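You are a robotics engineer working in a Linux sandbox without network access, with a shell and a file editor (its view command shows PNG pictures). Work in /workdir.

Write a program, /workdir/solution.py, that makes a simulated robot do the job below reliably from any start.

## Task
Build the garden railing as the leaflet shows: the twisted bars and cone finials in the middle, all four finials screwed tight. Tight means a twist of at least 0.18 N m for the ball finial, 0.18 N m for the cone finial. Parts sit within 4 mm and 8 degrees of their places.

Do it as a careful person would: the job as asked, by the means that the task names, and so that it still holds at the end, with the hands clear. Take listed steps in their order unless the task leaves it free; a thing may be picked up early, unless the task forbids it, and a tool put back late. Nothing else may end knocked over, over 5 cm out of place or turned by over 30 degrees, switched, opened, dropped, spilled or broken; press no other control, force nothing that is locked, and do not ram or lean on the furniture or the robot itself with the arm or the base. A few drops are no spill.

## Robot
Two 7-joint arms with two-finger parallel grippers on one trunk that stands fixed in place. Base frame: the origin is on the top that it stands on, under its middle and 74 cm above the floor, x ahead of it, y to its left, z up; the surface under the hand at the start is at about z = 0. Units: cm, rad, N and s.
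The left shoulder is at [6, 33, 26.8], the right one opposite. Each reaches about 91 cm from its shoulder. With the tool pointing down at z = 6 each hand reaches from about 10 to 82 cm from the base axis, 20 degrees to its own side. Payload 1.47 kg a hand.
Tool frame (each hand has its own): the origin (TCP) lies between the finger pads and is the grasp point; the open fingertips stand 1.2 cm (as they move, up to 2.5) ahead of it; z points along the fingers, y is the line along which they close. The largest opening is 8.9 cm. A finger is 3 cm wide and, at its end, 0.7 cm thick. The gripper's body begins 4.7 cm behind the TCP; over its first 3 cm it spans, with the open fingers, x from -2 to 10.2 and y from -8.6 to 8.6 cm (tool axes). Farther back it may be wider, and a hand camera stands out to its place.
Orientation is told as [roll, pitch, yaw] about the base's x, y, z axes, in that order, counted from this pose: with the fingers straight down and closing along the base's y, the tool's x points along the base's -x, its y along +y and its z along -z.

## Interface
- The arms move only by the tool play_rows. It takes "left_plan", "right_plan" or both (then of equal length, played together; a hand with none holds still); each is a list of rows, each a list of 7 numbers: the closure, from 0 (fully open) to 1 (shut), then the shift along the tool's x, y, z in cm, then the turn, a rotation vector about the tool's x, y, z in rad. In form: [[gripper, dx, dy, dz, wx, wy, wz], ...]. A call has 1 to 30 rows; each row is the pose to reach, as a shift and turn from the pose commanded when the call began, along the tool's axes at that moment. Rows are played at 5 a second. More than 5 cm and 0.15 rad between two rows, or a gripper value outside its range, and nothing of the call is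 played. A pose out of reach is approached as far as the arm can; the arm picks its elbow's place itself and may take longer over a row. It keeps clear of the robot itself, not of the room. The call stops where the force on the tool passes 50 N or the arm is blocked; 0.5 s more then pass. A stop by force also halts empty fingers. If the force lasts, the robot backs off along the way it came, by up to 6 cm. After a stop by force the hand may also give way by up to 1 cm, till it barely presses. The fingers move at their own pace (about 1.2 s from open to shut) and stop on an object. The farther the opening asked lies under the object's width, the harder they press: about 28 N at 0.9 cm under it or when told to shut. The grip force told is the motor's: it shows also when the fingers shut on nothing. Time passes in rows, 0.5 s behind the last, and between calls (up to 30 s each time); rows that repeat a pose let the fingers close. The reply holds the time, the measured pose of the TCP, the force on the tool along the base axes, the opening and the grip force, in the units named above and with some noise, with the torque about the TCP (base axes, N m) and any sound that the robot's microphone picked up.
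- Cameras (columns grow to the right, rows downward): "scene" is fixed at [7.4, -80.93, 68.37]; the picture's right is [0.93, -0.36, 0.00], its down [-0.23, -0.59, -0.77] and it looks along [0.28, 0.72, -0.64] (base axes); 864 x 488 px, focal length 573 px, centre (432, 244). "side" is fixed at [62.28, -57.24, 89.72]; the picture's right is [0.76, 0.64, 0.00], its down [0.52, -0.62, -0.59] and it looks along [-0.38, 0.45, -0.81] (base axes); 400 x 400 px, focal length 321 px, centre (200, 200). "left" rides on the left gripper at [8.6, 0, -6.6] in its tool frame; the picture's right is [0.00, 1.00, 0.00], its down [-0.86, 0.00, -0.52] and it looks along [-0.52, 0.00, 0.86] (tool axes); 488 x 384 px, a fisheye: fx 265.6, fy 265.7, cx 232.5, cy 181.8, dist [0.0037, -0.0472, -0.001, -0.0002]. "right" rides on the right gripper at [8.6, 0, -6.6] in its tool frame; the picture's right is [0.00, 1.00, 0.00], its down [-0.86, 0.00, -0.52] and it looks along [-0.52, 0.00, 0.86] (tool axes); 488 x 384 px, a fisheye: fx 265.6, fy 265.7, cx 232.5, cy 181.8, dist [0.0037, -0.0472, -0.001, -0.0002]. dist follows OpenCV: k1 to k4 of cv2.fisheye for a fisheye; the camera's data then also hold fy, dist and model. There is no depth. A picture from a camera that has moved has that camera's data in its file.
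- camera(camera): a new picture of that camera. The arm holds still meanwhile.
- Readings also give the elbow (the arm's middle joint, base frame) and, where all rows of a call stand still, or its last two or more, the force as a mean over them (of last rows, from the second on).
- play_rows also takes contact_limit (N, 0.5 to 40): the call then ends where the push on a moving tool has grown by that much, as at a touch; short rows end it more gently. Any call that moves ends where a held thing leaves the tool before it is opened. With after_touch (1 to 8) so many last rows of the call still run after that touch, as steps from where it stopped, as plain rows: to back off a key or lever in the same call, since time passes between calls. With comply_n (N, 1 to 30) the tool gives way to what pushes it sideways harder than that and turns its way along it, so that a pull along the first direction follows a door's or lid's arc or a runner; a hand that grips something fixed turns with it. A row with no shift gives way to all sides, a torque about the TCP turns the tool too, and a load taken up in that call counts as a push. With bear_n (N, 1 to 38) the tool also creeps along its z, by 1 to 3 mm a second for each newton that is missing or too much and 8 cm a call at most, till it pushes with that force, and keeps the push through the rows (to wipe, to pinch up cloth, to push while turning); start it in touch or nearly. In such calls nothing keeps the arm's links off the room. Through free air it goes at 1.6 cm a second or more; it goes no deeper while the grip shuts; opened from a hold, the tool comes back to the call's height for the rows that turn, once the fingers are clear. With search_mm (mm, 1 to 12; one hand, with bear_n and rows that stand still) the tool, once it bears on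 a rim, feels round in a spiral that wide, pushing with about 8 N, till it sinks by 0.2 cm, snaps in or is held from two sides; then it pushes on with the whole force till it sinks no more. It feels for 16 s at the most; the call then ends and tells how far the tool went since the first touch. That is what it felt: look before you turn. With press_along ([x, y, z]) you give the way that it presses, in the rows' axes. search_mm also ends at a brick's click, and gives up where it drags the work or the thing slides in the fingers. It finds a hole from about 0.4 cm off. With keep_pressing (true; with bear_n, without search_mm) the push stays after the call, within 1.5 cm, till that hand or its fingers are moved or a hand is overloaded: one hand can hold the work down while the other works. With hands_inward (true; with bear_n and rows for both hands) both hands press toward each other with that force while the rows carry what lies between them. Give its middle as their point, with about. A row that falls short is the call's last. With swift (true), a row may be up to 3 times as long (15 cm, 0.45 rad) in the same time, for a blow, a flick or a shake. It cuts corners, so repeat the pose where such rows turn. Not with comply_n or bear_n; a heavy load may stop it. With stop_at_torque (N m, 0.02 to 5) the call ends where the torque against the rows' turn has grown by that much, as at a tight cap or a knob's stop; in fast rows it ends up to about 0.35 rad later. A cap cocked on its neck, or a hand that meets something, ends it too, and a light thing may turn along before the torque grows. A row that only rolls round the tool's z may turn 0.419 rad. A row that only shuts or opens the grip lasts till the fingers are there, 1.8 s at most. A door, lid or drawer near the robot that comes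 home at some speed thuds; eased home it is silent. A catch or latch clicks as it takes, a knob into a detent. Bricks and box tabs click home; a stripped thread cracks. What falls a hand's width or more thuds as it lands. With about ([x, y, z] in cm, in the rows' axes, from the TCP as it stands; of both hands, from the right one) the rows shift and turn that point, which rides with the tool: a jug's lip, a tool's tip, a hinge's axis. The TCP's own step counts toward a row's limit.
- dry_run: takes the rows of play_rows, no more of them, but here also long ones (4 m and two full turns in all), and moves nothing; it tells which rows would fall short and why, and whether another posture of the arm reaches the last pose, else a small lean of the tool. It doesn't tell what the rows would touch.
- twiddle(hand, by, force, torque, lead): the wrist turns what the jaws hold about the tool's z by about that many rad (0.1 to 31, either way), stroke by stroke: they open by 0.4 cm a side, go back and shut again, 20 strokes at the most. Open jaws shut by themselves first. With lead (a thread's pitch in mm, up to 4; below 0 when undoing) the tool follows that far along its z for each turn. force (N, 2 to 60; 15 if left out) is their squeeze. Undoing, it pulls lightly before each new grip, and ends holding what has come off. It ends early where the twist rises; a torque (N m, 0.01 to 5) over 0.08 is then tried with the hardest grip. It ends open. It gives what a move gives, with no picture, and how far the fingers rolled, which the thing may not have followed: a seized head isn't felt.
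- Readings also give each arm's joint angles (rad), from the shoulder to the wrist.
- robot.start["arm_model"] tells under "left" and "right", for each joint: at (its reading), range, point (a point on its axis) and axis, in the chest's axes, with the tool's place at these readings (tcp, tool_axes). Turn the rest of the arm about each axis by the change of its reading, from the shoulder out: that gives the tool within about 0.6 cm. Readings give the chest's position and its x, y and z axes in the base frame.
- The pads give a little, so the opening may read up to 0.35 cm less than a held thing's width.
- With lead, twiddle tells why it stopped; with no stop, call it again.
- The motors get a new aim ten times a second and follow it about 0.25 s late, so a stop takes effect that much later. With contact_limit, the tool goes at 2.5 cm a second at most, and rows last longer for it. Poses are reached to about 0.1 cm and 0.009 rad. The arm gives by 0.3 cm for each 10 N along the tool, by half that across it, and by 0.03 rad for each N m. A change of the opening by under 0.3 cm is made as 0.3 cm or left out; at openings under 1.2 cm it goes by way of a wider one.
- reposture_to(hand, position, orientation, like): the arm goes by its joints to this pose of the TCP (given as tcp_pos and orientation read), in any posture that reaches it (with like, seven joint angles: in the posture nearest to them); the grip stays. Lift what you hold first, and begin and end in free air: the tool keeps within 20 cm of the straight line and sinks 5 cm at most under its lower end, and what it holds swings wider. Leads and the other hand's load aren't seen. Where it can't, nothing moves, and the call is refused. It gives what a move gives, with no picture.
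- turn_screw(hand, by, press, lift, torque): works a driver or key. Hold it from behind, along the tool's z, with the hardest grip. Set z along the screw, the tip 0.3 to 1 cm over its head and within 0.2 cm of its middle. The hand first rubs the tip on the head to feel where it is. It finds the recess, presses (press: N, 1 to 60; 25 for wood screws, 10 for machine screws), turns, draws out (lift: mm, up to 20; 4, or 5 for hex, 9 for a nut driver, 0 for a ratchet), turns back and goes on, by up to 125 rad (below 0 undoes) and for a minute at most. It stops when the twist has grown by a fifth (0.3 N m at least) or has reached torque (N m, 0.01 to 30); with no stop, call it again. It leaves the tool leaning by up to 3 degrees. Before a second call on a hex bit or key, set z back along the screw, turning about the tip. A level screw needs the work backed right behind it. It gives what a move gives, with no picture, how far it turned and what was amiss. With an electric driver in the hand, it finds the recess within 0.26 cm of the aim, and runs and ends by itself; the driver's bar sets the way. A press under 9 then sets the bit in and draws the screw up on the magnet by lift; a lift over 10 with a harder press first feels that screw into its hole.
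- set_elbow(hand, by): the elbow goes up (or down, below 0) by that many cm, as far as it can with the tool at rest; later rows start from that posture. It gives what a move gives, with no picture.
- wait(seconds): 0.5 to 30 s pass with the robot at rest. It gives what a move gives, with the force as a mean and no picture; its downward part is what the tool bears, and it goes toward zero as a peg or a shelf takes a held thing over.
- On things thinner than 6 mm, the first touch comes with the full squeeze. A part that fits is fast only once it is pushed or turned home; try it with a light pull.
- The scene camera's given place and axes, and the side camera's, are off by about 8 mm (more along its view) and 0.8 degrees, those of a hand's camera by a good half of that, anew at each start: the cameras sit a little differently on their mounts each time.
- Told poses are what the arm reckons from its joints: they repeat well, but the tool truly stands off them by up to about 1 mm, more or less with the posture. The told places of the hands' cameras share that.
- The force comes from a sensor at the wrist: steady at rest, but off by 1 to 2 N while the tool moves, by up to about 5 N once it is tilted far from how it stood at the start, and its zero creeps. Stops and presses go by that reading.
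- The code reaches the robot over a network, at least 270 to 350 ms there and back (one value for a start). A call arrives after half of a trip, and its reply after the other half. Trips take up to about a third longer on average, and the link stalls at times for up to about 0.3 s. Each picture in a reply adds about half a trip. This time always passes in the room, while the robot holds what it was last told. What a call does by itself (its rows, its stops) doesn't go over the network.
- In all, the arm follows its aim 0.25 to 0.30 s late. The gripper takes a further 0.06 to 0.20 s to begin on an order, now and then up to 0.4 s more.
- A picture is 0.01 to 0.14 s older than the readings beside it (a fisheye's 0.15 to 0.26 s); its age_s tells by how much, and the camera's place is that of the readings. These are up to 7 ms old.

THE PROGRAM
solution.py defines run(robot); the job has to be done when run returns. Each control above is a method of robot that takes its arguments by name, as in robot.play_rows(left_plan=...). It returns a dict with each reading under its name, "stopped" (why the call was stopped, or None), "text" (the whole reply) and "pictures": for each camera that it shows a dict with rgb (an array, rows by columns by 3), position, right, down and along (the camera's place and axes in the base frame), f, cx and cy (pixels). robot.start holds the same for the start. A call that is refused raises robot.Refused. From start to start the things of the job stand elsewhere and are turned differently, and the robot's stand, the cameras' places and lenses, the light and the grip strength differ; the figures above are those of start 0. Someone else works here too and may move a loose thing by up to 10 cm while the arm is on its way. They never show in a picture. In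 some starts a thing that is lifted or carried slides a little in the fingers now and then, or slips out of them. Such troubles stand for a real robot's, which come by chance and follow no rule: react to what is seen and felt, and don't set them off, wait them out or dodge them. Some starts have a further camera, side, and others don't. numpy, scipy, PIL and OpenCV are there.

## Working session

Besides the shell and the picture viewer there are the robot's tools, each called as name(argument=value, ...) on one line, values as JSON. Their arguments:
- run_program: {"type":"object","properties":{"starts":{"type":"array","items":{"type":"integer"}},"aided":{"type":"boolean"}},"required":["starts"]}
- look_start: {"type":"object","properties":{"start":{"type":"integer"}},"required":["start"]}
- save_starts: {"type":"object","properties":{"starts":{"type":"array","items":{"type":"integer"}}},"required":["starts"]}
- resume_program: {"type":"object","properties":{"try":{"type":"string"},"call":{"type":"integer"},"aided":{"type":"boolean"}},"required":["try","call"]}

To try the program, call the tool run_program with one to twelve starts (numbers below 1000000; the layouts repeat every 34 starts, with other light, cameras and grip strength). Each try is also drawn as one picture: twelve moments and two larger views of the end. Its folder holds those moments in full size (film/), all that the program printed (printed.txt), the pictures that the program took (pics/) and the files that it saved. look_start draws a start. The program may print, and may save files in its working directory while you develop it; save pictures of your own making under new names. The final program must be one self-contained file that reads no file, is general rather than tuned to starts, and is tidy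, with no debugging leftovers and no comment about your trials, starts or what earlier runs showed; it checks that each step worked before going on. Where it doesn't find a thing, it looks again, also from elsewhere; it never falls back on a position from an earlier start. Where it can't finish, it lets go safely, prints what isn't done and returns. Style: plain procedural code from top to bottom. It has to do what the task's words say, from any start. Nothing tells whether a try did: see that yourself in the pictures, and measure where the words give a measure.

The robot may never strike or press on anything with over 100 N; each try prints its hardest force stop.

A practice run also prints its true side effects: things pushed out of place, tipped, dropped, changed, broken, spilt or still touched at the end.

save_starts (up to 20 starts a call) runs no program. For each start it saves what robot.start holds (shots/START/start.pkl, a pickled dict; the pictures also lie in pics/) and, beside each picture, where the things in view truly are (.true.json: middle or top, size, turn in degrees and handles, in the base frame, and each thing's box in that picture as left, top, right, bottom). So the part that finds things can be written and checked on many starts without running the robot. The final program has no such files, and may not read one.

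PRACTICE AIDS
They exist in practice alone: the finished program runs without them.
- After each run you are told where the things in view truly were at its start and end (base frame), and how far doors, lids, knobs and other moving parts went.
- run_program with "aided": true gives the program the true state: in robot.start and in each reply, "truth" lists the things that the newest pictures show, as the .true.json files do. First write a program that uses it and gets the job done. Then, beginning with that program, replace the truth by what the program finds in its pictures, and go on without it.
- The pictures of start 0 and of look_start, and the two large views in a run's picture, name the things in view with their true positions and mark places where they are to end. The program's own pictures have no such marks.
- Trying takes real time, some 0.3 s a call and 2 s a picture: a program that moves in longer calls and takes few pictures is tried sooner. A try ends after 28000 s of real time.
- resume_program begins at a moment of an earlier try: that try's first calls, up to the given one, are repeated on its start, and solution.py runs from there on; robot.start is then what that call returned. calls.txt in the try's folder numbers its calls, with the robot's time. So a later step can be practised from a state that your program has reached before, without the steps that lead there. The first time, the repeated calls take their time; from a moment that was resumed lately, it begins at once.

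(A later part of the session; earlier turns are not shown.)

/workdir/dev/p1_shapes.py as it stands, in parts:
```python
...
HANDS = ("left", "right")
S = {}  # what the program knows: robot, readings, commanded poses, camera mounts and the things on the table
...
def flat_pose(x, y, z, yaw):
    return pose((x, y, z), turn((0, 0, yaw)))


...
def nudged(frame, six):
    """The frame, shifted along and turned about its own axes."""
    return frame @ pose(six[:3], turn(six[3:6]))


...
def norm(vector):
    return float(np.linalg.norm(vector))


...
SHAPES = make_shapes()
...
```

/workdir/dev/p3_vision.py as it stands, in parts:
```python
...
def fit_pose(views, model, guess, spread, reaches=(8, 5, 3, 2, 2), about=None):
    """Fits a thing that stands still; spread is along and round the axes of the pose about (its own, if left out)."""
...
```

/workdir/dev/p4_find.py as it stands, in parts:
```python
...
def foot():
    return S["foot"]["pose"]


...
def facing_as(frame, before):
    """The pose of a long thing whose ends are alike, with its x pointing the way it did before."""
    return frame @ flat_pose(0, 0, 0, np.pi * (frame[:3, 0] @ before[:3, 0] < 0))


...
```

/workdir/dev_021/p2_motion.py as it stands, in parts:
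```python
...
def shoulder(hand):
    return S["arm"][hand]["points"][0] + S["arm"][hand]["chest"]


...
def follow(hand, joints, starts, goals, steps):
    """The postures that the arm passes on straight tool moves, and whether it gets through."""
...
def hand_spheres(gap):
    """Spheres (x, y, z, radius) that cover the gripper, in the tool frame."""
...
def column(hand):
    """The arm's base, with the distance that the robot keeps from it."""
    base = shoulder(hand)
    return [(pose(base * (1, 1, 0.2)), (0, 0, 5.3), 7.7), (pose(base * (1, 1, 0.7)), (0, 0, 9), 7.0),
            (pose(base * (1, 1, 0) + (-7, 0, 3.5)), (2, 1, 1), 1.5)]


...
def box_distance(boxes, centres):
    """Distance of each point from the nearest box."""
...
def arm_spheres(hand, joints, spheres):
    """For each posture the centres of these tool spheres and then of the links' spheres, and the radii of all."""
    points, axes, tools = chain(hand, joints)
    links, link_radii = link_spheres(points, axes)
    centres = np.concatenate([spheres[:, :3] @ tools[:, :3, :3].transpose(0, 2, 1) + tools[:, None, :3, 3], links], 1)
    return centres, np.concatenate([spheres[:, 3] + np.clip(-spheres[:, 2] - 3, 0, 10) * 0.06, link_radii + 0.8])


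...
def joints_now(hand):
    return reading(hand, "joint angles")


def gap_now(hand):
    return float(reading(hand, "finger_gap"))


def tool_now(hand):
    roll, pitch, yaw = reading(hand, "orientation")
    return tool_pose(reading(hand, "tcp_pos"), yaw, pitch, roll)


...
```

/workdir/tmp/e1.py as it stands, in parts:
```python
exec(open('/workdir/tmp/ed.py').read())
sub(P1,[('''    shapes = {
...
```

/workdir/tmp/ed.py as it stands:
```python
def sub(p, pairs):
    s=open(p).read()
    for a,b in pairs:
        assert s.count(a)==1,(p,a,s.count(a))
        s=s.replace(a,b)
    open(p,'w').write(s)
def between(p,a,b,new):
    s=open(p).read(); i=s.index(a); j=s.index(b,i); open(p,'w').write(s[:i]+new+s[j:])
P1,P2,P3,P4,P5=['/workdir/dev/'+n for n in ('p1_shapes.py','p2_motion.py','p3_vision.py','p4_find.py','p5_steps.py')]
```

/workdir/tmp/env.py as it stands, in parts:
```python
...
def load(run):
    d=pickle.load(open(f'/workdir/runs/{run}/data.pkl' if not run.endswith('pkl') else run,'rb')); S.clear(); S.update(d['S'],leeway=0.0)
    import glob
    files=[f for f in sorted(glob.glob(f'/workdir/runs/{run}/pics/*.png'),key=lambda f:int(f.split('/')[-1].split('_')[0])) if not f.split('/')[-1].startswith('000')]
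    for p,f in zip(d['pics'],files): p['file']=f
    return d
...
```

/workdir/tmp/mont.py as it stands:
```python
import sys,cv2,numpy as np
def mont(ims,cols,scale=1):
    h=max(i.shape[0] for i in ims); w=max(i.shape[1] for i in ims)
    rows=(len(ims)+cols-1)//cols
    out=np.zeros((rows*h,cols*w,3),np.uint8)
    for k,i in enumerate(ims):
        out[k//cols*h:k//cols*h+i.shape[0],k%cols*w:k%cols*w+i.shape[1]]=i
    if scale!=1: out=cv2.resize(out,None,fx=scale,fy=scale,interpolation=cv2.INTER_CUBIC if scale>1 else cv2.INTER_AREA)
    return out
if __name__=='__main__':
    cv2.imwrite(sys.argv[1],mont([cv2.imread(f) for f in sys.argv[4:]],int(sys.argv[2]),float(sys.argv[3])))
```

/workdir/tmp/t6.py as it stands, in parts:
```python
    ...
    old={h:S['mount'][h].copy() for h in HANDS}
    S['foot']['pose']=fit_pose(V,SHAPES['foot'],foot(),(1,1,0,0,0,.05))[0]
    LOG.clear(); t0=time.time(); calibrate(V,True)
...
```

```bash
cd /workdir && grep -n "PLAN\|option failed\|ASTRAY" runs/021_start282/log.txt | tail -30; grep -n "" runs/021_start282/calls.txt | awk -F: '{print}' | sed -n '1,3p'; grep -n " 14[34][0-9]" runs/021_start282/calls.txt | head -20; cat tmp/x3.py
```

```text
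362:[1532 p117] PLAN cone 4.0 left -24.4 6.2 stop  [16.766 31.227  1.699] 1.76
363:[1550 p117] option failed [20.022 36.263 10.225] 0.3717018508911133
364:[1550 p117] PLAN cone 4.0 left -28.4 6.2 stop  [16.766 31.227  1.699] 1.76
365:[1567 p117] option failed [20.022 36.263 10.225] 0.3717018508911133
366:[1567 p117] PLAN cone 4.0 left -32.4 6.2 stop  [16.766 31.227  1.699] 1.76
367:[1584 p117] option failed [20.022 36.263 10.225] 0.3717018508911133
368:[1584 p117] PLAN cone 4.0 left -36.4 6.2 stop  [16.766 31.227  1.699] 1.76
369:[1602 p117] option failed [20.022 36.263 10.225] 0.3717018508911133
370:[1602 p117] PLAN cone 4.0 left -40.4 6.2 stop  [16.766 31.227  1.699] 1.76
371:[1620 p117] option failed [20.022 36.263 10.225] 0.3717018508911133
372:[1620 p117] PLAN cone 4.0 left -44.4 6.2 stop  [16.766 31.227  1.699] 1.76
373:[1638 p117] option failed [20.022 36.263 10.225] 0.3717018508911133
374:[1638 p117] PLAN cone 4.0 left -48.4 6.2 stop  [16.766 31.227  1.699] 1.76
375:[1658 p117] option failed [20.022 36.263 10.225] 0.3717018508911133
376:[1658 p117] PLAN cone 4.0 left -52.4 6.2 stop  [16.766 31.227  1.699] 1.76
377:[1675 p117] option failed [20.022 36.263 10.225] 0.3717018508911133
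378:[1675 p117] PLAN cone 4.0 left -56.4 6.2 stop  [16.766 31.227  1.699] 1.76
379:[1694 p117] option failed [20.022 36.263 10.225] 0.3717018508911133
380:[1694 p117] PLAN cone 4.0 left -60.4 6.2 stop  [16.766 31.227  1.699] 1.76
381:[1714 p117] option failed [20.022 36.263 10.225] 0.3717018508911133
382:[1714 p117] PLAN cone 4.0 left -64.4 6.2 stop  [16.766 31.227  1.699] 1.76
383:[1732 p117] option failed [20.022 36.263 10.225] 0.3717018508911133
384:[1732 p117] PLAN cone 4.0 left -68.4 6.2 stop  [16.766 31.227  1.699] 1.76
385:[1750 p117] option failed [20.022 36.263 10.225] 0.3717018508911133
386:[1750 p117] PLAN cone 4.0 left -72.4 6.2 stop  [16.766 31.227  1.699] 1.76
387:[1769 p117] option failed [20.022 36.263 10.225] 0.3717018508911133
388:[1769 p117] PLAN cone 4.0 left -76.4 6.2 stop  [16.766 31.227  1.699] 1.76
389:[1788 p117] option failed [20.022 36.263 10.225] 0.3717018508911133
390:[1788 p117] PLAN cone 4.0 left -80.4 6.2 stop  [16.766 31.227  1.699] 1.76
391:[1806 p117] option failed [20.022 36.263 10.225] 0.3717018508911133
1:1 2.1 s reposture_to
2:2 3.3 s play_rows
3:3 5.9 s reposture_to
616:616 1430.2 s play_rows
617:617 1431.7 s play_rows
618:618 1432.8 s play_rows
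619:619 1434.4 s play_rows
620:620 1435.7 s play_rows
621:621 1437.2 s play_rows
622:622 1438.5 s play_rows
623:623 1440.0 s play_rows
624:624 1441.9 s reposture_to
625:625 1442.3 s camera
import sys; A=sys.argv[1]; sys.argv=['x','x']
exec(open('/workdir/tmp/plan_all.py').read())
def best_room(thing,enough=0.8):
    best={}
    for H in (holds(thing['kind'],thing['pose']),rough_holds(thing)):
        for op in sorted({round(h['open']-h['width'],1) for h in H},reverse=True):
            HH=[h for h in H if round(h['open']-h['width'],1)==op]
            grips=[{'path':approach(t),'cost':0} for h in HH for t in h['tools']]
            for hand in sorted(HANDS,key=lambda h:abs(norm((thing['pose'][:3,3]-shoulder(h))[:2])-40)):
                r=choose(hand,grips,HH[0]['open'],skip=[thing,*of_kind('rest')],alone=True)
                best[hand[0]]=max([best.get(hand[0],-9)]+[round(float(o['room']),1) for o in r])
                if best[hand[0]]>enough: return None
    return best
for s in eval(A):
    setup(s); t0=time.time(); things=loose('knuckle',*FINIALS,*RAILS); out=[]; base=list(S['things'])
    for th in things:
        steps=STEPS[:[k for k,_ in STEPS].index(th['kind'])+COUNTS[th['kind']]-1]
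        done={k for k,_ in steps}-{th['kind']}
        S['things']=[t for t in base if t['kind'] not in done and (t['kind']!=th['kind'] or t is th)]+[{'kind':k,'pose':foot()@flat_pose(x,0,SEAT_Z[k],0)} for k,x in steps]
        b=best_room(th)
        if b:
            S['things']=base; out.append((th['kind'],th['pose'][:2,3].round().tolist(),b,best_room(th)))
    print(s,out,round(time.time()-t0),flush=True)
```

```bash
cd /workdir && python3 - <<'E'
exec(open('tmp/ed.py').read())
sub('tmp/t6.py',[("    S['foot']['pose']=fit_pose(V,SHAPES['foot'],foot(),(1,1,0,0,0,.05))[0]","    S['foot']['pose']=facing_as(flat_pose(*tf['centre'][:2],0,np.radians(tf['yaw'])),foot())\n    S['foot']['pose']=fit_pose(V,SHAPES['foot'],foot(),(1,1,0,0,0,.05))[0]")])
E
(timeout 560 python3 tmp/t6.py 'runs/019_*' > tmp/o1.txt 2>&1 &) ; timeout 560 python3 tmp/t6.py 'runs/020_*' > tmp/o2.txt 2>&1; sleep 5; cat tmp/o1.txt tmp/o2.txt
```

```text
019_start1043 q0.67 fing [0.59 0.81] [ 0.04 -0.03 -0.01] [-0.03 -0.02  0.05 -0.04  0.07  0.11] [ 0.22 -0.2   0.03 -0.52 -0.57  0.11] [-0.11  0.02] 1
019_start1044 q0.86 fing [0.54 0.84] [-0.05  0.01 -0.02] [ 0.01 -0.01  0.03 -0.   -0.03  0.  ] [ 0.02  0.01 -0.03  0.   -0.06 -0.05] [-0.1   0.03] 2
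019_start239 q0.83 fing [0.76 0.78] [ 0.06 -0.02  0.03] [ 0.04 -0.03  0.01 -0.07 -0.1  -0.02] [ 0.05  0.08 -0.01  0.22 -0.15 -0.03] [-0.03  0.03] 2
019_start240 q0.81 fing [0.68 0.63] [-0.05 -0.05  0.01] [ 0.04  0.01  0.05  0.04 -0.12 -0.09] [-0.03  0.01 -0.01  0.01  0.08 -0.03] [ 0.09 -0.04] 2
019_start241 q0.84 fing [0.61 0.74] [ 0.02 -0.03  0.02] [ 0.01 -0.02  0.05 -0.01 -0.02 -0.01] [ 0.   -0.02 -0.05 -0.09 -0.01 -0.02] [ 0.07 -0.  ] 2
019_start242 q0.78 fing [0.47 0.74] [-0.07 -0.05  0.02] [-0.08 -0.01  0.07  0.05  0.24  0.12] [-0.02  0.04 -0.1   0.04  0.04  0.02] [-0.04  0.04] 2
019_start245 q0.85 fing [0.51 0.71] [ 0.03  0.01 -0.02] [ 0.01 -0.1   0.04 -0.25 -0.05  0.06] [ 0.03  0.03 -0.02  0.05 -0.06 -0.06] [-0.03  0.01] 1
019_start246 q0.76 fing [0.52 0.56] [0.04 0.04 0.03] [-0.04 -0.05 -0.01 -0.19  0.12  0.07] [-0.01 -0.03 -0.   -0.07  0.01  0.03] [-0.09 -0.03] 2
019_start247 q0.83 fing [0.57 0.76] [-0.02 -0.04  0.03] [ 0.04 -0.01  0.02 -0.03 -0.1  -0.05] [ 0.02  0.   -0.02 -0.01 -0.04 -0.06] [-0.02 -0.03] 2
019_start249 q0.83 fing [0.74 0.62] [ 0.02 -0.05  0.04] [ 0.01 -0.02  0.   -0.05 -0.03 -0.02] [ 0.04  0.03  0.    0.07 -0.11 -0.07] [-0.02 -0.01] 1
020_start260 q0.82 fing [0.49 0.58] [ 0.02 -0.05  0.03] [ 0.01  0.01  0.    0.03 -0.03 -0.04] [-0.02  0.03 -0.03  0.07  0.07 -0.04] [-0.   -0.05] 1
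020_start261 q0.88 fing [0.68 0.75] [ 0.   -0.04  0.03] [ 0.   -0.    0.02  0.01  0.   -0.02] [ 0.02  0.   -0.01 -0.01 -0.04 -0.04] [-0.01  0.02] 1
020_start263 q0.85 fing [0.75 0.68] [0.03 0.01 0.01] [ 0.01 -0.    0.   -0.01 -0.02 -0.01] [-0.03  0.07  0.02  0.22  0.08  0.08] [-0.03  0.01] 2
020_start264 q0.80 fing [0.39 0.55] [ 0.01 -0.03  0.04] [-0.01  0.02  0.02  0.08  0.04 -0.01] [-0.04  0.02 -0.01  0.04  0.1   0.03] [-0.13 -0.  ] 2
020_start265 q0.82 fing [0.58 0.65] [ 0.02 -0.04  0.02] [ 0.01 -0.02  0.01 -0.06 -0.02  0.01] [ 0.02 -0.01 -0.02 -0.04 -0.04 -0.  ] [-0.03 -0.04] 2
020_start266 q0.82 fing [0.45 0.62] [ 0.03  0.04 -0.01] [ 0.04 -0.01  0.03 -0.02 -0.1  -0.04] [ 0.01  0.02 -0.02  0.05 -0.03 -0.01] [-0.06  0.1 ] 1
020_start267 q0.80 fing [0.57 0.6 ] [ 0.02 -0.03  0.04] [ 0.01 -0.03  0.02 -0.07 -0.04  0.05] [-0.04 -0.02 -0.04 -0.07  0.09  0.09] [0.09 0.06] 1
020_start268 q0.78 fing [0.49 0.68] [0.03 0.05 0.02] [ 0.02  0.    0.01  0.01 -0.06 -0.04] [ 0.05 -0.03 -0.02 -0.09 -0.14 -0.05] [-0.    0.01] 2
020_start269 q0.85 fing [0.52 0.63] [0.   0.07 0.02] [ 0.02 -0.03  0.03 -0.07 -0.05 -0.08] [ 0.02  0.04 -0.03  0.11 -0.06 -0.07] [0.01 0.08] 1
```

```bash
cd /workdir && grep -n "PLAN\|ASTRAY\|stock" runs/021_start282/log.txt | head -32 | cut -c1-400; python3 - <<'E'
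import pickle,glob
for r in sorted(glob.glob('runs/01[5-9]_*')+glob.glob('runs/02*_*')):
    try: d=pickle.load(open(r+'/data.pkl','rb'))
    except Exception as e: continue
    bad=[l for l in d['log'] if l['call']=='dry_run' and 'every row is in reach' not in l['text']]
    n=sum(l['call']=='dry_run' for l in d['log'])
    seen=set()
    for l in bad:
        t=l['text'][:330].replace('\n',' | ')
        if t not in seen and len(seen)<3: print(r[5:],len(bad),n,t)
        seen.add(t)
E
```

```text
61:[185 p31] stock lea[61.2 -4.7  0. ] foo[23.5 -2.   0. ] blo[39.9 27.   0. ] twi[35.9 33.3  0.8] pla[38.5 29.   0.8] twi[41.  24.7  0.8] pla[43.7 20.5  0.8] scr[ 46.7 -26.7   0.1] str[ 35.9 -25.8   1.3] knu[ 26.4 -53.5   0. ] knu[ 21.4 -42.3   0. ] knu[  9.4 -23.5   0. ] knu[ 28.3 -27.9   0. ] con[16.8 31.2  1.7]L bal[25.1 30.8  1.2]L bal[22.2 22.3  1.2]L con[4.8 8.6 1.1]L
62:[185 p31] PLAN twisted -4.0 right 7.1 0   [41.028 24.695  0.8  ] 0.0
87:[303 p37] PLAN twisted 4.0 left 6.4 0   [35.907 33.283  0.8  ] 0.0
107:[389 p43] PLAN plain -12.0 left 7.0 0   [38.52  28.999  0.8  ] 0.0
126:[465 p49] PLAN plain 12.0 left 7.0 0   [43.72  20.461  0.8  ] 0.0
145:[545 p55] PLAN straight 0.0 left 6.9 0   [ 35.922 -25.754   1.302] 0.0
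165:[600 p61] PLAN knuckle -12.0 left 5.4 0   [ 28.326 -27.857   0.   ] 0.0
182:[666 p66] PLAN knuckle -4.0 right 5.0 0   [ 26.367 -53.517   0.   ] 0.0
186:[685 p68] ASTRAY the knuckle is not where it was 
206:[737 p78] stock lea[61.2 -4.7  0. ] foo[23.4 -2.  -0. ] scr[ 46.7 -26.7   0.1] knu[ 21.4 -42.3   0. ] knu[  9.4 -23.5   0. ] con[16.8 31.2  1.7]L bal[25.1 30.8  1.2]L bal[22.2 22.3  1.2]L con[4.8 8.6 1.1]L res[ 35.9 -25.8   0. ] blo[39.8 26.9  0. ] knu[ 33.4 -50.6   0. ]
207:[737 p78] PLAN knuckle -4.0 right 5.7 0   [ 33.427 -50.553   0.   ] 0.0
224:[794 p83] PLAN knuckle 4.0 right 3.7 1.2   [ 21.406 -42.336   0.   ] 0.0
241:[855 p88] PLAN knuckle 12.0 right 2.3 1.0 stop rough [  9.367 -23.534   0.   ] 0.0
251:[922 p92] PLAN knuckle 12.0 right 5.7 0   [ 37.903 -54.491   0.   ] 0.0
268:[974 p97] PLAN scrolled 0.0 right 6.8 0   [ 46.713 -26.748   0.086] 0.0
298:[1043 p103] PLAN cone -4.0 left 2.6 1.2 stop rough [4.759 8.585 1.147] 1.5
308:[1110 p107] PLAN cone -4.0 left 4.0 0 stop  [36.324 -3.327  1.699] 1.76
316:[1150 p109] PLAN cone -4.0 left 6.9 0   [38.  -2.5  0. ] 0.0
352:[1442 p117] PLAN cone 4.0 left -4.4 6.2 stop  [16.766 31.227  1.699] 1.76
354:[1463 p117] PLAN cone 4.0 left -8.4 6.2 stop  [16.766 31.227  1.699] 1.76
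356:[1480 p117] PLAN cone 4.0 left -12.4 6.2 stop  [16.766 31.227  1.699] 1.76
358:[1497 p117] PLAN cone 4.0 left -16.4 6.2 stop  [16.766 31.227  1.699] 1.76
360:[1514 p117] PLAN cone 4.0 left -20.4 6.2 stop  [16.766 31.227  1.699] 1.76
362:[1532 p117] PLAN cone 4.0 left -24.4 6.2 stop  [16.766 31.227  1.699] 1.76
364:[1550 p117] PLAN cone 4.0 left -28.4 6.2 stop  [16.766 31.227  1.699] 1.76
366:[1567 p117] PLAN cone 4.0 left -32.4 6.2 stop  [16.766 31.227  1.699] 1.76
368:[1584 p117] PLAN cone 4.0 left -36.4 6.2 stop  [16.766 31.227  1.699] 1.76
370:[1602 p117] PLAN cone 4.0 left -40.4 6.2 stop  [16.766 31.227  1.699] 1.76
372:[1620 p117] PLAN cone 4.0 left -44.4 6.2 stop  [16.766 31.227  1.699] 1.76
374:[1638 p117] PLAN cone 4.0 left -48.4 6.2 stop  [16.766 31.227  1.699] 1.76
376:[1658 p117] PLAN cone 4.0 left -52.4 6.2 stop  [16.766 31.227  1.699] 1.76
378:[1675 p117] PLAN cone 4.0 left -56.4 6.2 stop  [16.766 31.227  1.699] 1.76
021_start282 20 50 left hand would fall short: row 2 (row 2: the arm would meet the robot's body; short by 1.1 cm and 0.0 rad; no clear posture reaches the last pose from here)
021_start303 3 48 left hand would fall short: row 2 (row 2: the arm would meet the robot's body; short by 3.0 cm and 0.0 rad; no clear posture reaches the last pose from here)
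021_start303 3 48 left hand would fall short: row 2 (row 2: the arm would meet the robot's body; short by 0.9 cm and 0.0 rad; no clear posture reaches the last pose from here; it does with the tool turned by [-0.209, 0.07, 0.14] rad about the base axes)
```

```bash
cd /workdir && ls runs | grep -E "start(180|214|146|112)$"; for r in runs/*_start180; do echo $r; grep "PLAN cone\|option failed\|ASTRAY\|stock" $r/log.txt | cut -c1-420 | tail -12; done; grep -B3 -A6 "option failed" runs/021_start303/log.txt | cut -c1-200 | head -60; cat tmp/plan_all.py
```

```text
016_start180
runs/016_start180
[95 p20] stock lea[61.1 -4.8  0. ] foo[23.4 -2.1  0. ] blo[39.6 26.7  0. ] twi[35.7 33.3  0.8] pla[38.3 29.   0.8] twi[41.  24.6  0.8] pla[43.6 20.2  0.8] str[ 35.9 -26.    1.1] scr[ 46.6 -26.9  -0. ] knu[  9.3 -23.6  -0. ] knu[ 21.3 -41.4   1.3]L knu[ 28.3 -28.1  -0. ] knu[ 26.2 -53.6   0. ] bal[22.2 22.1  1.2]L bal[25.  30.6  1.2]L con[16.8 31.1  1.7]L con[4.5 8.5 1.7]L
[1171 p70] ASTRAY the part has left the fingers
[1207 p78] stock lea[61.1 -4.8  0. ] foo[23.4 -2.1  0. ] res[ 35.9 -26.    0. ] blo[39.6 26.7  0. ] scr[ 46.6 -27.   -0.1] knu[ 21.2 -42.5  -0. ] knu[  9.3 -23.7   0. ] knu[ 20.6 -63.7   1.3]L bal[24.8 30.6  1.2]L con[16.6 31.1  1.7]L bal[22.  22.1  1.2]L con[5.1 8.7 1.7]L
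[1409 p101] stock lea[61.1 -4.8  0. ] foo[23.3 -2.1  0. ] res[ 35.9 -26.    0. ] blo[39.6 26.7  0. ] scr[ 46.6 -27.   -0. ] knu[ 21.2 -42.5   0. ] knu[  9.3 -23.7   0. ] con[16.6 31.1  1.7]L bal[24.8 30.6  1.2]L bal[22.  22.1  1.2]L knu[ 21.3 -42.5   0. ] con[16.6 31.1  1.7]L
[1422 p102] ASTRAY the knuckle is not where it was
[1510 p115] stock lea[61.1 -4.8  0. ] foo[23.3 -2.1  0. ] res[ 35.9 -26.    0. ] blo[39.6 26.7  0. ] scr[ 46.6 -27.   -0.1] knu[ 21.3 -42.5  -0. ] knu[  9.3 -23.6   0. ] bal[24.8 30.6  1.2]L con[16.6 31.1  1.7]L bal[22.  22.1  1.2]L knu[ 21.3 -42.5   0. ] con[16.6 31.1  1.7]L
[1523 p116] ASTRAY the knuckle is not where it was
[1612 p129] stock lea[61.1 -4.8  0. ] foo[23.3 -2.1  0. ] res[ 35.9 -26.    0. ] blo[39.6 26.7  0. ] scr[ 46.6 -27.   -0.1] knu[ 21.3 -42.5  -0. ] knu[  9.3 -23.6   0. ] con[16.6 31.1  1.7]L bal[24.8 30.6  1.2]L bal[22.  22.1  1.2]L knu[ 21.4 -42.5   0. ] con[16.6 31.1  1.7]L
[1624 p130] ASTRAY the knuckle is not where it was
[2059 p134] check ball [(np.float64(0.22), 0.76), (np.float64(0.29), 0.66), (np.float64(1.35), 0.03), (np.float64(2.0), 0.07), (np.float64(2.93), 0.02), (np.float64(3.23), 0.0)]
[2059 p134]    TRUE ball finial [13.0, 7.7, 21.3] [19.3, 23.2] 169.0 0
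[2059 p134] PLAN ball 12.0 left 1.1 1.0 stop rough [12.724 23.143  1.219] 1.52
[2096 p134] option failed [13.524 22.839 10.413] 0.30318035125732423
[2096 p134] PLAN ball 12.0 left -0.9 3.4 stop rough [12.724 23.143  1.219] 1.52
[2136 p134] option failed [14.409 22.502 10.773] 0.33458532333374025
[2136 p134] PLAN ball 12.0 left -0.9 3.4 stop rough [12.724 23.143  1.219] 1.52
[2177 p134] option failed [14.409 22.502 10.773] 0.33458532333374025
[2177 p134] PLAN ball 12.0 left -1.2 3.4 stop rough [12.724 23.143  1.219] 1.52
[2217 p135] refit ball [ 0.041  0.016 -0.   ] 1.52 0.89 0.87 []
[2220 p136] refit ball [-0.079 -0.03  -0.   ] 1.52 0.78 0.87 []
[2220 p136]    TRUE ball finial [10.9, 23.8, 1.2] [-0.1, 2.6] -111.0 87
[2226 p136] grip [11.29, 23.62, 3.03] [-0.002, -0.503, 2.23] F [0.2, -0.3, 0.3] gap 2.77
[2245 p136] MOVE [38.44, 54.18, 3.04] [0.002, -0.499, 3.14] F [0.8, -0.8, 0.0] gap 2.77
exec(open('/workdir/tmp/env.py').read())
T=pickle.load(open('/workdir/data/truth2.pkl','rb')); S0=pickle.load(open('/workdir/data/S_012_start136.pkl','rb'))
if sys.argv[1]=='noflip': del STANCES[5:]
def true_pose(t):
    k=KIND[t['name']]; y=np.radians(t['yaw']); R=turn((0,0,y))@turn((np.radians(t['tilt']),0,0))
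    if k in PROFILES: R=R@turn((0,0,np.pi/2))
    if k=='scrolled' and t['tilt']<10: R=turn((0,0,y))
    if k=='leaflet':
        R=turn((0,0,y)); R=R if R[:2,1]@np.array(t['centre'][:2])>0 else turn((0,0,y+np.pi))
    return pose(np.array(t['centre'])-R[:,2]*HALF[k],R)
def setup(s):
    S.clear(); S.update(S0,failed=[],doubts=[],leeway=0.0,dice=np.random.default_rng(0),parked=dict.fromkeys(HANDS,True),busy='left',closure=dict.fromkeys(HANDS,0.))
    S['things']=[{'kind':KIND[t['name']],'pose':true_pose(t)} for t in T[s] if t['name'] not in('rail rest','bar block')]
    for t in loose(*PROFILES):
        if not lying(t['pose']): t['pose'][2,3]=0
    for t in loose(*BARS): t['stowed']=True
    bars=np.array([t['pose'][:3,3] for t in loose(*BARS)]); far=max(bars,key=lambda b:norm(b-bars.mean(0)))
    S['things'].append({'kind':'block','pose':flat_pose(*bars.mean(0)[:2],0,heading(far-bars.mean(0)))})
    r=of_kind('straight')[0]; S['things'].append({'kind':'rest','pose':flat_pose(*r['pose'][:2,3],0,heading(r['pose'][:3,0]))})
    S['foot']=of_kind('foot')[0]; P=np.array([t['centre'] for t in T[s]])
    S['edges']=(max(75,P[:,0].max()+12),min(P[:,1].min()-18,-70) if s!=17 else -49,max(P[:,1].max()+12,56) if s!=17 else 41); S['room']=fence(*S['edges'])
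if __name__=='__main__' and len(sys.argv)>2:
  for s in eval(sys.argv[2]):
    setup(s); out=[]; t0=time.time()
    for kind,x in STEPS:
        o=''
        try:
            for _ in range(4):
                thing,plan=plan_step(kind,x)
                if plan is None: raise Stuck('')
                tk=plan['takes'][0]; o+=f"{plan['hand'][0]}{'%.1f'%tk['room']*bool(tk['room']<.8)}{'t'*int(plan['cost'])}{'F'*bool(tk['flip'])}{'(%.0f)'%plan['score']*bool(plan['score']<3)}"
                if 'places' not in plan: break
                opt=roomy(choose(plan['hand'],settings(plan['takes'][0]['held'],plan['places']),plan['width']+1,skip=[thing],alone=True))[0]
                fr=opt['frame']; thing['pose']=flat_pose(*fr[:2, 3], 0, heading(fr[:3, 0])) if kind in RAILS else fr; o+='>' if 'rough' in plan else '^'
        except Stuck as e: thing=loose(kind)[0]; o+='NONE'+str(thing['pose'][:2,3].round())
        out.append(o+' |'*((kind,x) in [STEPS[k] for k in (3,4,8,9,11)])); thing['seat']=flat_pose(x,0,SEAT_Z[kind],0); move_foot(foot())
    print(s,' '.join(out),round(time.time()-t0),flush=True)
```

```bash
cd /workdir && cat > tmp/own.py <<'E'
exec(open('/workdir/tmp/env.py').read())
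import glob
def own_of(hand,J,gap):
    sp=hand_spheres(gap); c,r=arm_spheres(hand,J,sp)
    own=box_distance(column(hand),c[:,:-6])-r[:-6]
    up=np.linalg.norm(c[:,:len(sp)+3,None]-c[:,None,-4:],axis=3).min(2)-r[:len(sp)+3]-5
    return sp,c,own,up
rows=[]
for r in sorted(glob.glob('runs/01[2-9]_*')+glob.glob('runs/02*_*')):
    try: d=pickle.load(open(r+'/data.pkl','rb'))
    except Exception as e: continue
    S.clear(); S.update(d['S'],leeway=0.0)
    last=None; seen=set()
    for l in d['log']:
        if 'left_joint angles' in l and l['call']!='dry_run':
            last=l
            for h in HANDS:
                J=np.array([l[h+'_joint angles']]); key=(h,*J[0].round(1))
                if key in seen: continue
                seen.add(key)
                sp,c,own,up=own_of(h,J,l[h+'_finger_gap'])
                if own.min()<1.0:
                    k=own[0].argmin(); rows.append((own.min(),r[5:],h,k,sp[k][:3] if k<len(sp) else k-len(sp),(c[0,k]-shoulder(h)*(1,1,0)).round(1),'body' in l['text'],round(up.min(),1)))
        elif l['call']=='dry_run' and 'every row' not in l['text']:
            h='left' if 'left_plan' in l['args'] else 'right'; S['reply']=last; T=tool_now(h)
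            P=[nudged(T,np.array(x[1:])) for x in l['args'][h+'_plan']]; J=joints_now(h)[None]
            key=tuple(P[-1][:3,3].round(1))
            if key in seen: continue
            seen.add(key)
            for a,b in zip([T]+P,P):
                ps,g=follow(h,J,a[None],b[None],6); J=ps[:,-1]
            sp,c,own,up=own_of(h,ps[0],gap_now(h))
            k=own[-1].argmin()
            print('REJ',r[5:],own.min(1).round(1),up.min(1).round(1),sp[k][:3] if k<len(sp) else k-len(sp),(c[-1,k]-shoulder(h)*(1,1,0)).round(1),l['text'][40:130], P[-1][:3,3].round(1),P[-1][:3,2].round(2),P[-1][:3,0].round(2),J.round(2))
for x in sorted(rows,key=lambda x:x[0])[:40]: print(round(float(x[0]),2),*x[1:])
E
timeout 560 python3 tmp/own.py
```

```text
REJ 014_start141 [-0.5 -0.7 -0.8 -0.9 -1.  -1.1] [7.1 7.  6.9 6.9 6.9 6.9] [-1.2    2.99   1.861] [2.5 6.5 1.6] ow 1: the arm would meet the robot's body; short by 2.6 cm and 0.0 rad; no clear posture r [  8.5 -23.1   3. ] [-0.25 -0.15 -0.96] [ 0.83  0.48 -0.3 ] [[ 2.75 -0.5  -1.54  2.86  2.6  -0.61 -1.9 ]]
REJ 014_start141 [-0.5 -0.7 -0.8 -0.9 -1.  -1.1] [7.  7.  6.9 6.9 6.8 6.8] [-1.2    2.99   1.861] [2.4 6.5 1.6] ow 1: the arm would meet the robot's body; short by 2.6 cm and 0.0 rad; no clear posture r [  8.4 -23.1   3. ] [-0.26 -0.15 -0.95] [ 0.83  0.48 -0.3 ] [[ 2.75 -0.53 -1.53  2.87  2.57 -0.62 -1.84]]
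REJ 014_start141 [-0.3 -0.4 -0.6 -0.7 -0.9 -1. ] [7.1 7.  7.  6.9 6.9 6.9] [ 0.     4.775 -4.21 ] [5.9 6.4 7. ] 2: the arm would meet the robot's body; short by 1.0 cm and 0.0 rad; no clear posture reac [  8.4 -23.1   2.9] [-0.26 -0.15 -0.95] [ 0.83  0.47 -0.3 ] [[ 2.76 -0.53 -1.54  2.86  2.57 -0.62 -1.86]]
REJ 021_start282 [1.8 1.5 1.2 0.9 0.6 0.3] [13.3 13.1 13.  12.8 12.6 12.4] [ 1.2   -2.31   2.043] [8.3 1.1 2.7] : the arm would meet the robot's body; short by 1.1 cm and 0.0 rad; no clear posture reach [17.5 33.8  3.6] [-0.5  -0.49 -0.72] [-0.17  0.87 -0.47] [[-0.48 -0.07  0.01  2.88  0.24  1.09  0.94]]
REJ 021_start303 [ 0.4  0.2 -0.  -0.3 -0.5 -0.7] [9.3 9.2 9.  8.9 8.7 8.6] [-1.2   -2.99   1.861] [ 4.6 -5.8  2. ] : the arm would meet the robot's body; short by 3.0 cm and 0.0 rad; no clear posture reach [11.3 23.7  3. ] [-0.45  0.17 -0.88] [ 0.82 -0.31 -0.48] [[-0.29 -1.06  1.37  3.02  1.06  1.53 -0.46]]
REJ 021_start303 [ 0.4  0.2 -0.  -0.2 -0.4 -0.6] [11.1 10.9 10.7 10.6 10.4 10.3] [ 1.2   -3.735  1.546] [ 2.5 -7.   4.5] : the arm would meet the robot's body; short by 0.9 cm and 0.0 rad; no clear posture reach [11.8 23.4  3.7] [-0.53  0.2  -0.83] [0.36 0.93 0.  ] [[ 0.64 -0.3   0.07  3.02  0.24  1.01  1.71]]
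REJ 021_start303 [ 0.3  0.1 -0.1 -0.3 -0.5 -0.7] [11.1 11.  10.8 10.6 10.5 10.3] [-1.2    3.735  1.546] [ 2.5 -6.9  4.6] : the arm would meet the robot's body; short by 0.9 cm and 0.0 rad; no clear posture reach [11.8 23.5  3.7] [-0.53  0.2  -0.82] [-0.35 -0.93 -0.  ] [[ 0.68 -0.3   0.01  3.01  0.22  1.02 -1.41]]
-2.12 020_start264 right 51 3 [ 8.7 -5.9 33.9] False 8.9
-2.01 020_start264 right 51 3 [ 8.7 -5.6 34.4] False 9.0
-1.78 021_start304 right 51 3 [ 5.6  9.3 33.9] False 9.0
-1.61 021_start304 right 51 3 [ 5.3  9.4 34.4] False 9.1
-1.44 014_start141 right 45 [ 8.8  0.  -7.1] [-1.5  8.  21.2] True 8.3
-1.35 014_start141 right 45 [ 8.8  0.  -7.1] [-1.5  8.1 21.3] True 8.4
-1.32 014_start141 right 45 [ 8.8  0.  -7.1] [-1.6  8.1 21.2] True 8.3
-1.08 014_start136 right 45 [ 8.8  0.  -7.1] [1.2 9.1 9.9] False 8.2
-1.07 014_start136 right 45 [ 8.8  0.  -7.1] [ 1.2  9.1 10.8] False 8.1
-1.06 021_start282 right 51 3 [ 1.7 11.8 33.6] False 9.6
-1.06 021_start282 right 51 3 [ 1.7 11.8 33.6] False 9.6
-1.05 014_start136 right 45 [ 8.8  0.  -7.1] [ 1.2  9.1 10.6] False 8.1
-1.01 020_start267 left 51 3 [  3.7 -11.2  33.9] False 9.6
-1.0 014_start136 right 45 [ 8.8  0.  -7.1] [ 1.3  9.2 10.6] False 8.2
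-1.0 020_start260 left 51 3 [ -1.4 -11.8  33.7] False 9.6
-0.97 014_start136 right 45 [ 8.8  0.  -7.1] [1.2 9.2 9.9] False 8.3
-0.97 014_start136 right 45 [ 8.8  0.  -7.1] [1.2 9.2 9.9] False 8.3
-0.96 020_start260 left 51 3 [ -0.9 -12.1  33.2] False 9.6
-0.92 021_start282 right 51 3 [ 1.4 11.7 34.1] False 9.6
-0.92 014_start136 right 45 [ 8.8  0.  -7.1] [ 1.2  9.2 10.9] False 8.2
-0.9 020_start267 left 51 3 [  3.2 -11.2  34.3] False 9.7
-0.9 014_start136 right 45 [ 8.8  0.  -7.1] [ 1.2  9.2 11.7] False 8.1
-0.84 017_start208 left 51 3 [11.5 -4.7 33. ] False 8.6
-0.83 014_start136 right 45 [ 8.8  0.  -7.1] [ 1.2  9.3 11.7] False 8.2
-0.79 014_start136 right 45 [ 8.8  0.  -7.1] [ 1.2  9.1 12.8] False 8.1
-0.75 020_start264 right 51 3 [ 8.2 -4.7 37.5] False 9.8
-0.73 014_start136 right 45 [ 8.8  0.  -7.1] [ 1.1  9.2 12.9] False 8.0
-0.73 014_start136 right 45 [ 8.8  0.  -7.1] [ 1.2  9.2 12.9] False 8.1
-0.7 017_start208 left 51 3 [11.6 -4.7 33. ] False 8.7
-0.69 019_start246 left 51 3 [  4.2 -11.4  33.8] False 9.8
-0.69 019_start246 left 51 3 [  3.9 -11.3  34.2] False 9.8
-0.59 020_start264 right 51 3 [ 9.7 -5.6 35.7] False 9.5
-0.56 021_start305 left 51 3 [  0.9 -12.6  33.1] False 9.3
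-0.53 021_start304 right 51 3 [ 4.3  8.7 37.6] False 9.9
-0.47 014_start136 right 45 [ 8.8  0.  -7.1] [ 1.   9.  17.8] False 8.4
-0.46 021_start305 left 51 3 [  0.4 -12.5  33.6] False 9.2
-0.39 014_start136 right 45 [ 8.8  0.  -7.1] [ 1.2  9.1 17.8] False 8.6
-0.39 021_start305 left 51 3 [  0.2 -11.8  35.1] False 9.4
-0.33 014_start136 right 45 [ 8.8  0.  -7.1] [ 1.2  9.1 18.7] False 8.8
-0.33 020_start260 right 51 3 [-8.3  9.7 33.5] False 9.9
```

```bash
cd /workdir && ls runs/016_start180; grep -a "PLAN\|grip" runs/016_start180/log.txt | cut -c1-170 | tail -24; grep -a "PLAN\|option failed\|ASTRAY\|grip" runs/021_start303/log.txt | cut -c1-170 | tail -24
```

```text
calls.txt
data.pkl
film
film.png
log.txt
pics
printed.txt
solution.py
[111 p22] PLAN twisted -4.0 left 7.4 0 False [35.751 33.153  0.8  ]
[132 p23] grip [35.7, 33.13, 17.03] [0.007, 0.0, -1.014] F [-0.1, 0.1, 0.1] gap 0.81
[193 p28] PLAN twisted 4.0 left 7.2 0 False [41.046 24.682  0.801]
[208 p29] grip [41.02, 24.71, 17.03] [-0.004, -0.01, -1.019] F [0.0, 0.0, 0.4] gap 0.81
[263 p34] PLAN plain -12.0 left 7.2 0 False [43.589 20.373  0.8  ]
[281 p35] grip [43.58, 20.36, 16.96] [0.0, 0.009, 0.557] F [-0.4, 0.0, 0.7] gap 0.81
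[537 p44] PLAN plain 12.0 left 7.2 0 False [38.347 28.876  0.8  ]
[551 p45] grip [38.33, 28.88, 16.99] [0.0, 0.007, -1.021] F [0.1, 0.0, 0.6] gap 0.81
[991 p58] PLAN straight 0.0 left 6.4 0 False [ 35.925 -26.007   1.127]
[1006 p60] grip [35.92, -25.85, 3.24] [0.017, 0.0, 1.751] F [0.2, -0.3, 1.0] gap 2.4
[1042 p63] PLAN knuckle -12.0 left 5.4 0 False [ 28.327 -28.071  -0.   ]
[1086 p65] grip [28.23, -27.89, 2.81] [0.0, -0.004, 2.093] F [0.2, -0.5, 1.2] gap 2.55
[1123 p68] PLAN knuckle -4.0 right 5.0 0 False [ 26.233 -53.651   0.   ]
[1167 p70] grip [26.34, -53.53, 2.84] [0.0, 0.0, 2.618] F [0.4, -0.3, 0.5] gap 2.61
[1207 p78] PLAN knuckle -4.0 right 3.7 0 False [ 20.566 -63.745   1.35 ]
[1235 p80] grip [21.96, -61.15, 2.7] [-0.002, 1.051, 1.161] F [2.9, -0.6, 0.0] gap 2.64
[1409 p101] PLAN knuckle -4.0 right 3.1 1.2 False [ 21.349 -42.474   0.   ]
[1510 p115] PLAN knuckle -4.0 right 3.1 1.2 False [ 21.346 -42.48    0.   ]
[1612 p129] PLAN knuckle -4.0 right 3.2 1.2 False [ 21.383 -42.469   0.   ]
[1016 p102] PLAN cone -4.0 left 6.9 0   [38. 54.  0.] 0.0
[1036 p104] grip [37.9, 54.23, 3.5] [0.0, 0.0, -2.618] F [0.7, -1.2, -0.8] gap 2.61
[1305 p110] PLAN cone 4.0 right 2.0 0.8 stop rough [27.511 28.437  1.699] 1.76
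[1334 p112] grip [27.84, 25.49, 2.79] [-0.003, 0.002, -1.48] F [0.4, -0.2, 0.5] gap 2.67
[1365 p114] PLAN cone 4.0 left 2.7 0 stop  [24.975 20.182  1.699] 1.76
[1386 p116] grip [26.12, 22.36, 3.01] [0.003, -0.56, -2.108] F [2.1, -1.2, -1.0] gap 2.67
[1407 p116] PLAN cone 4.0 left 6.9 0   [38. 54.  0.] 0.0
[1427 p118] grip [37.9, 54.12, 3.49] [0.002, 0.002, -2.62] F [1.2, -0.9, -1.1] gap 2.61
[1697 p124] PLAN ball -12.0 left 2.6 2.4 stop  [17.588 32.475  0.   ] 0.0
[1737 p126] grip [18.08, 32.46, 4.23] [-0.002, -0.6, 3.141] F [1.7, -1.1, -0.8] gap 2.61
[1753 p126] PLAN ball -12.0 left 5.1 0   [38. 54.  0.] 0.0
[1767 p128] grip [38.17, 54.03, 4.4] [0.003, 0.0, 2.614] F [0.4, -0.9, -0.9] gap 2.57
[2059 p134] PLAN ball 12.0 left 1.1 1.0 stop rough [12.724 23.143  1.219] 1.52
[2096 p134] option failed [13.524 22.839 10.413] 0.30318035125732423
[2096 p134] PLAN ball 12.0 left -0.9 3.4 stop rough [12.724 23.143  1.219] 1.52
[2136 p134] option failed [14.409 22.502 10.773] 0.33458532333374025
[2136 p134] PLAN ball 12.0 left -0.9 3.4 stop rough [12.724 23.143  1.219] 1.52
[2177 p134] option failed [14.409 22.502 10.773] 0.33458532333374025
[2177 p134] PLAN ball 12.0 left -1.2 3.4 stop rough [12.724 23.143  1.219] 1.52
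[2226 p136] grip [11.29, 23.62, 3.03] [-0.002, -0.503, 2.23] F [0.2, -0.3, 0.3] gap 2.77
[2258 p138] PLAN ball 12.0 left 2.6 0 stop  [40.31  54.914  1.219] 1.52
[2280 p140] grip [37.29, 54.02, 3.04] [0.002, -0.558, 0.267] F [-0.5, -0.2, -1.1] gap 2.67
[2302 p140] PLAN ball 12.0 left 5.1 0   [42. 54.  0.] 0.0
[2318 p142] grip [41.89, 54.11, 4.41] [-0.002, 0.003, -1.043] F [0.3, -0.3, -0.9] gap 2.67
```

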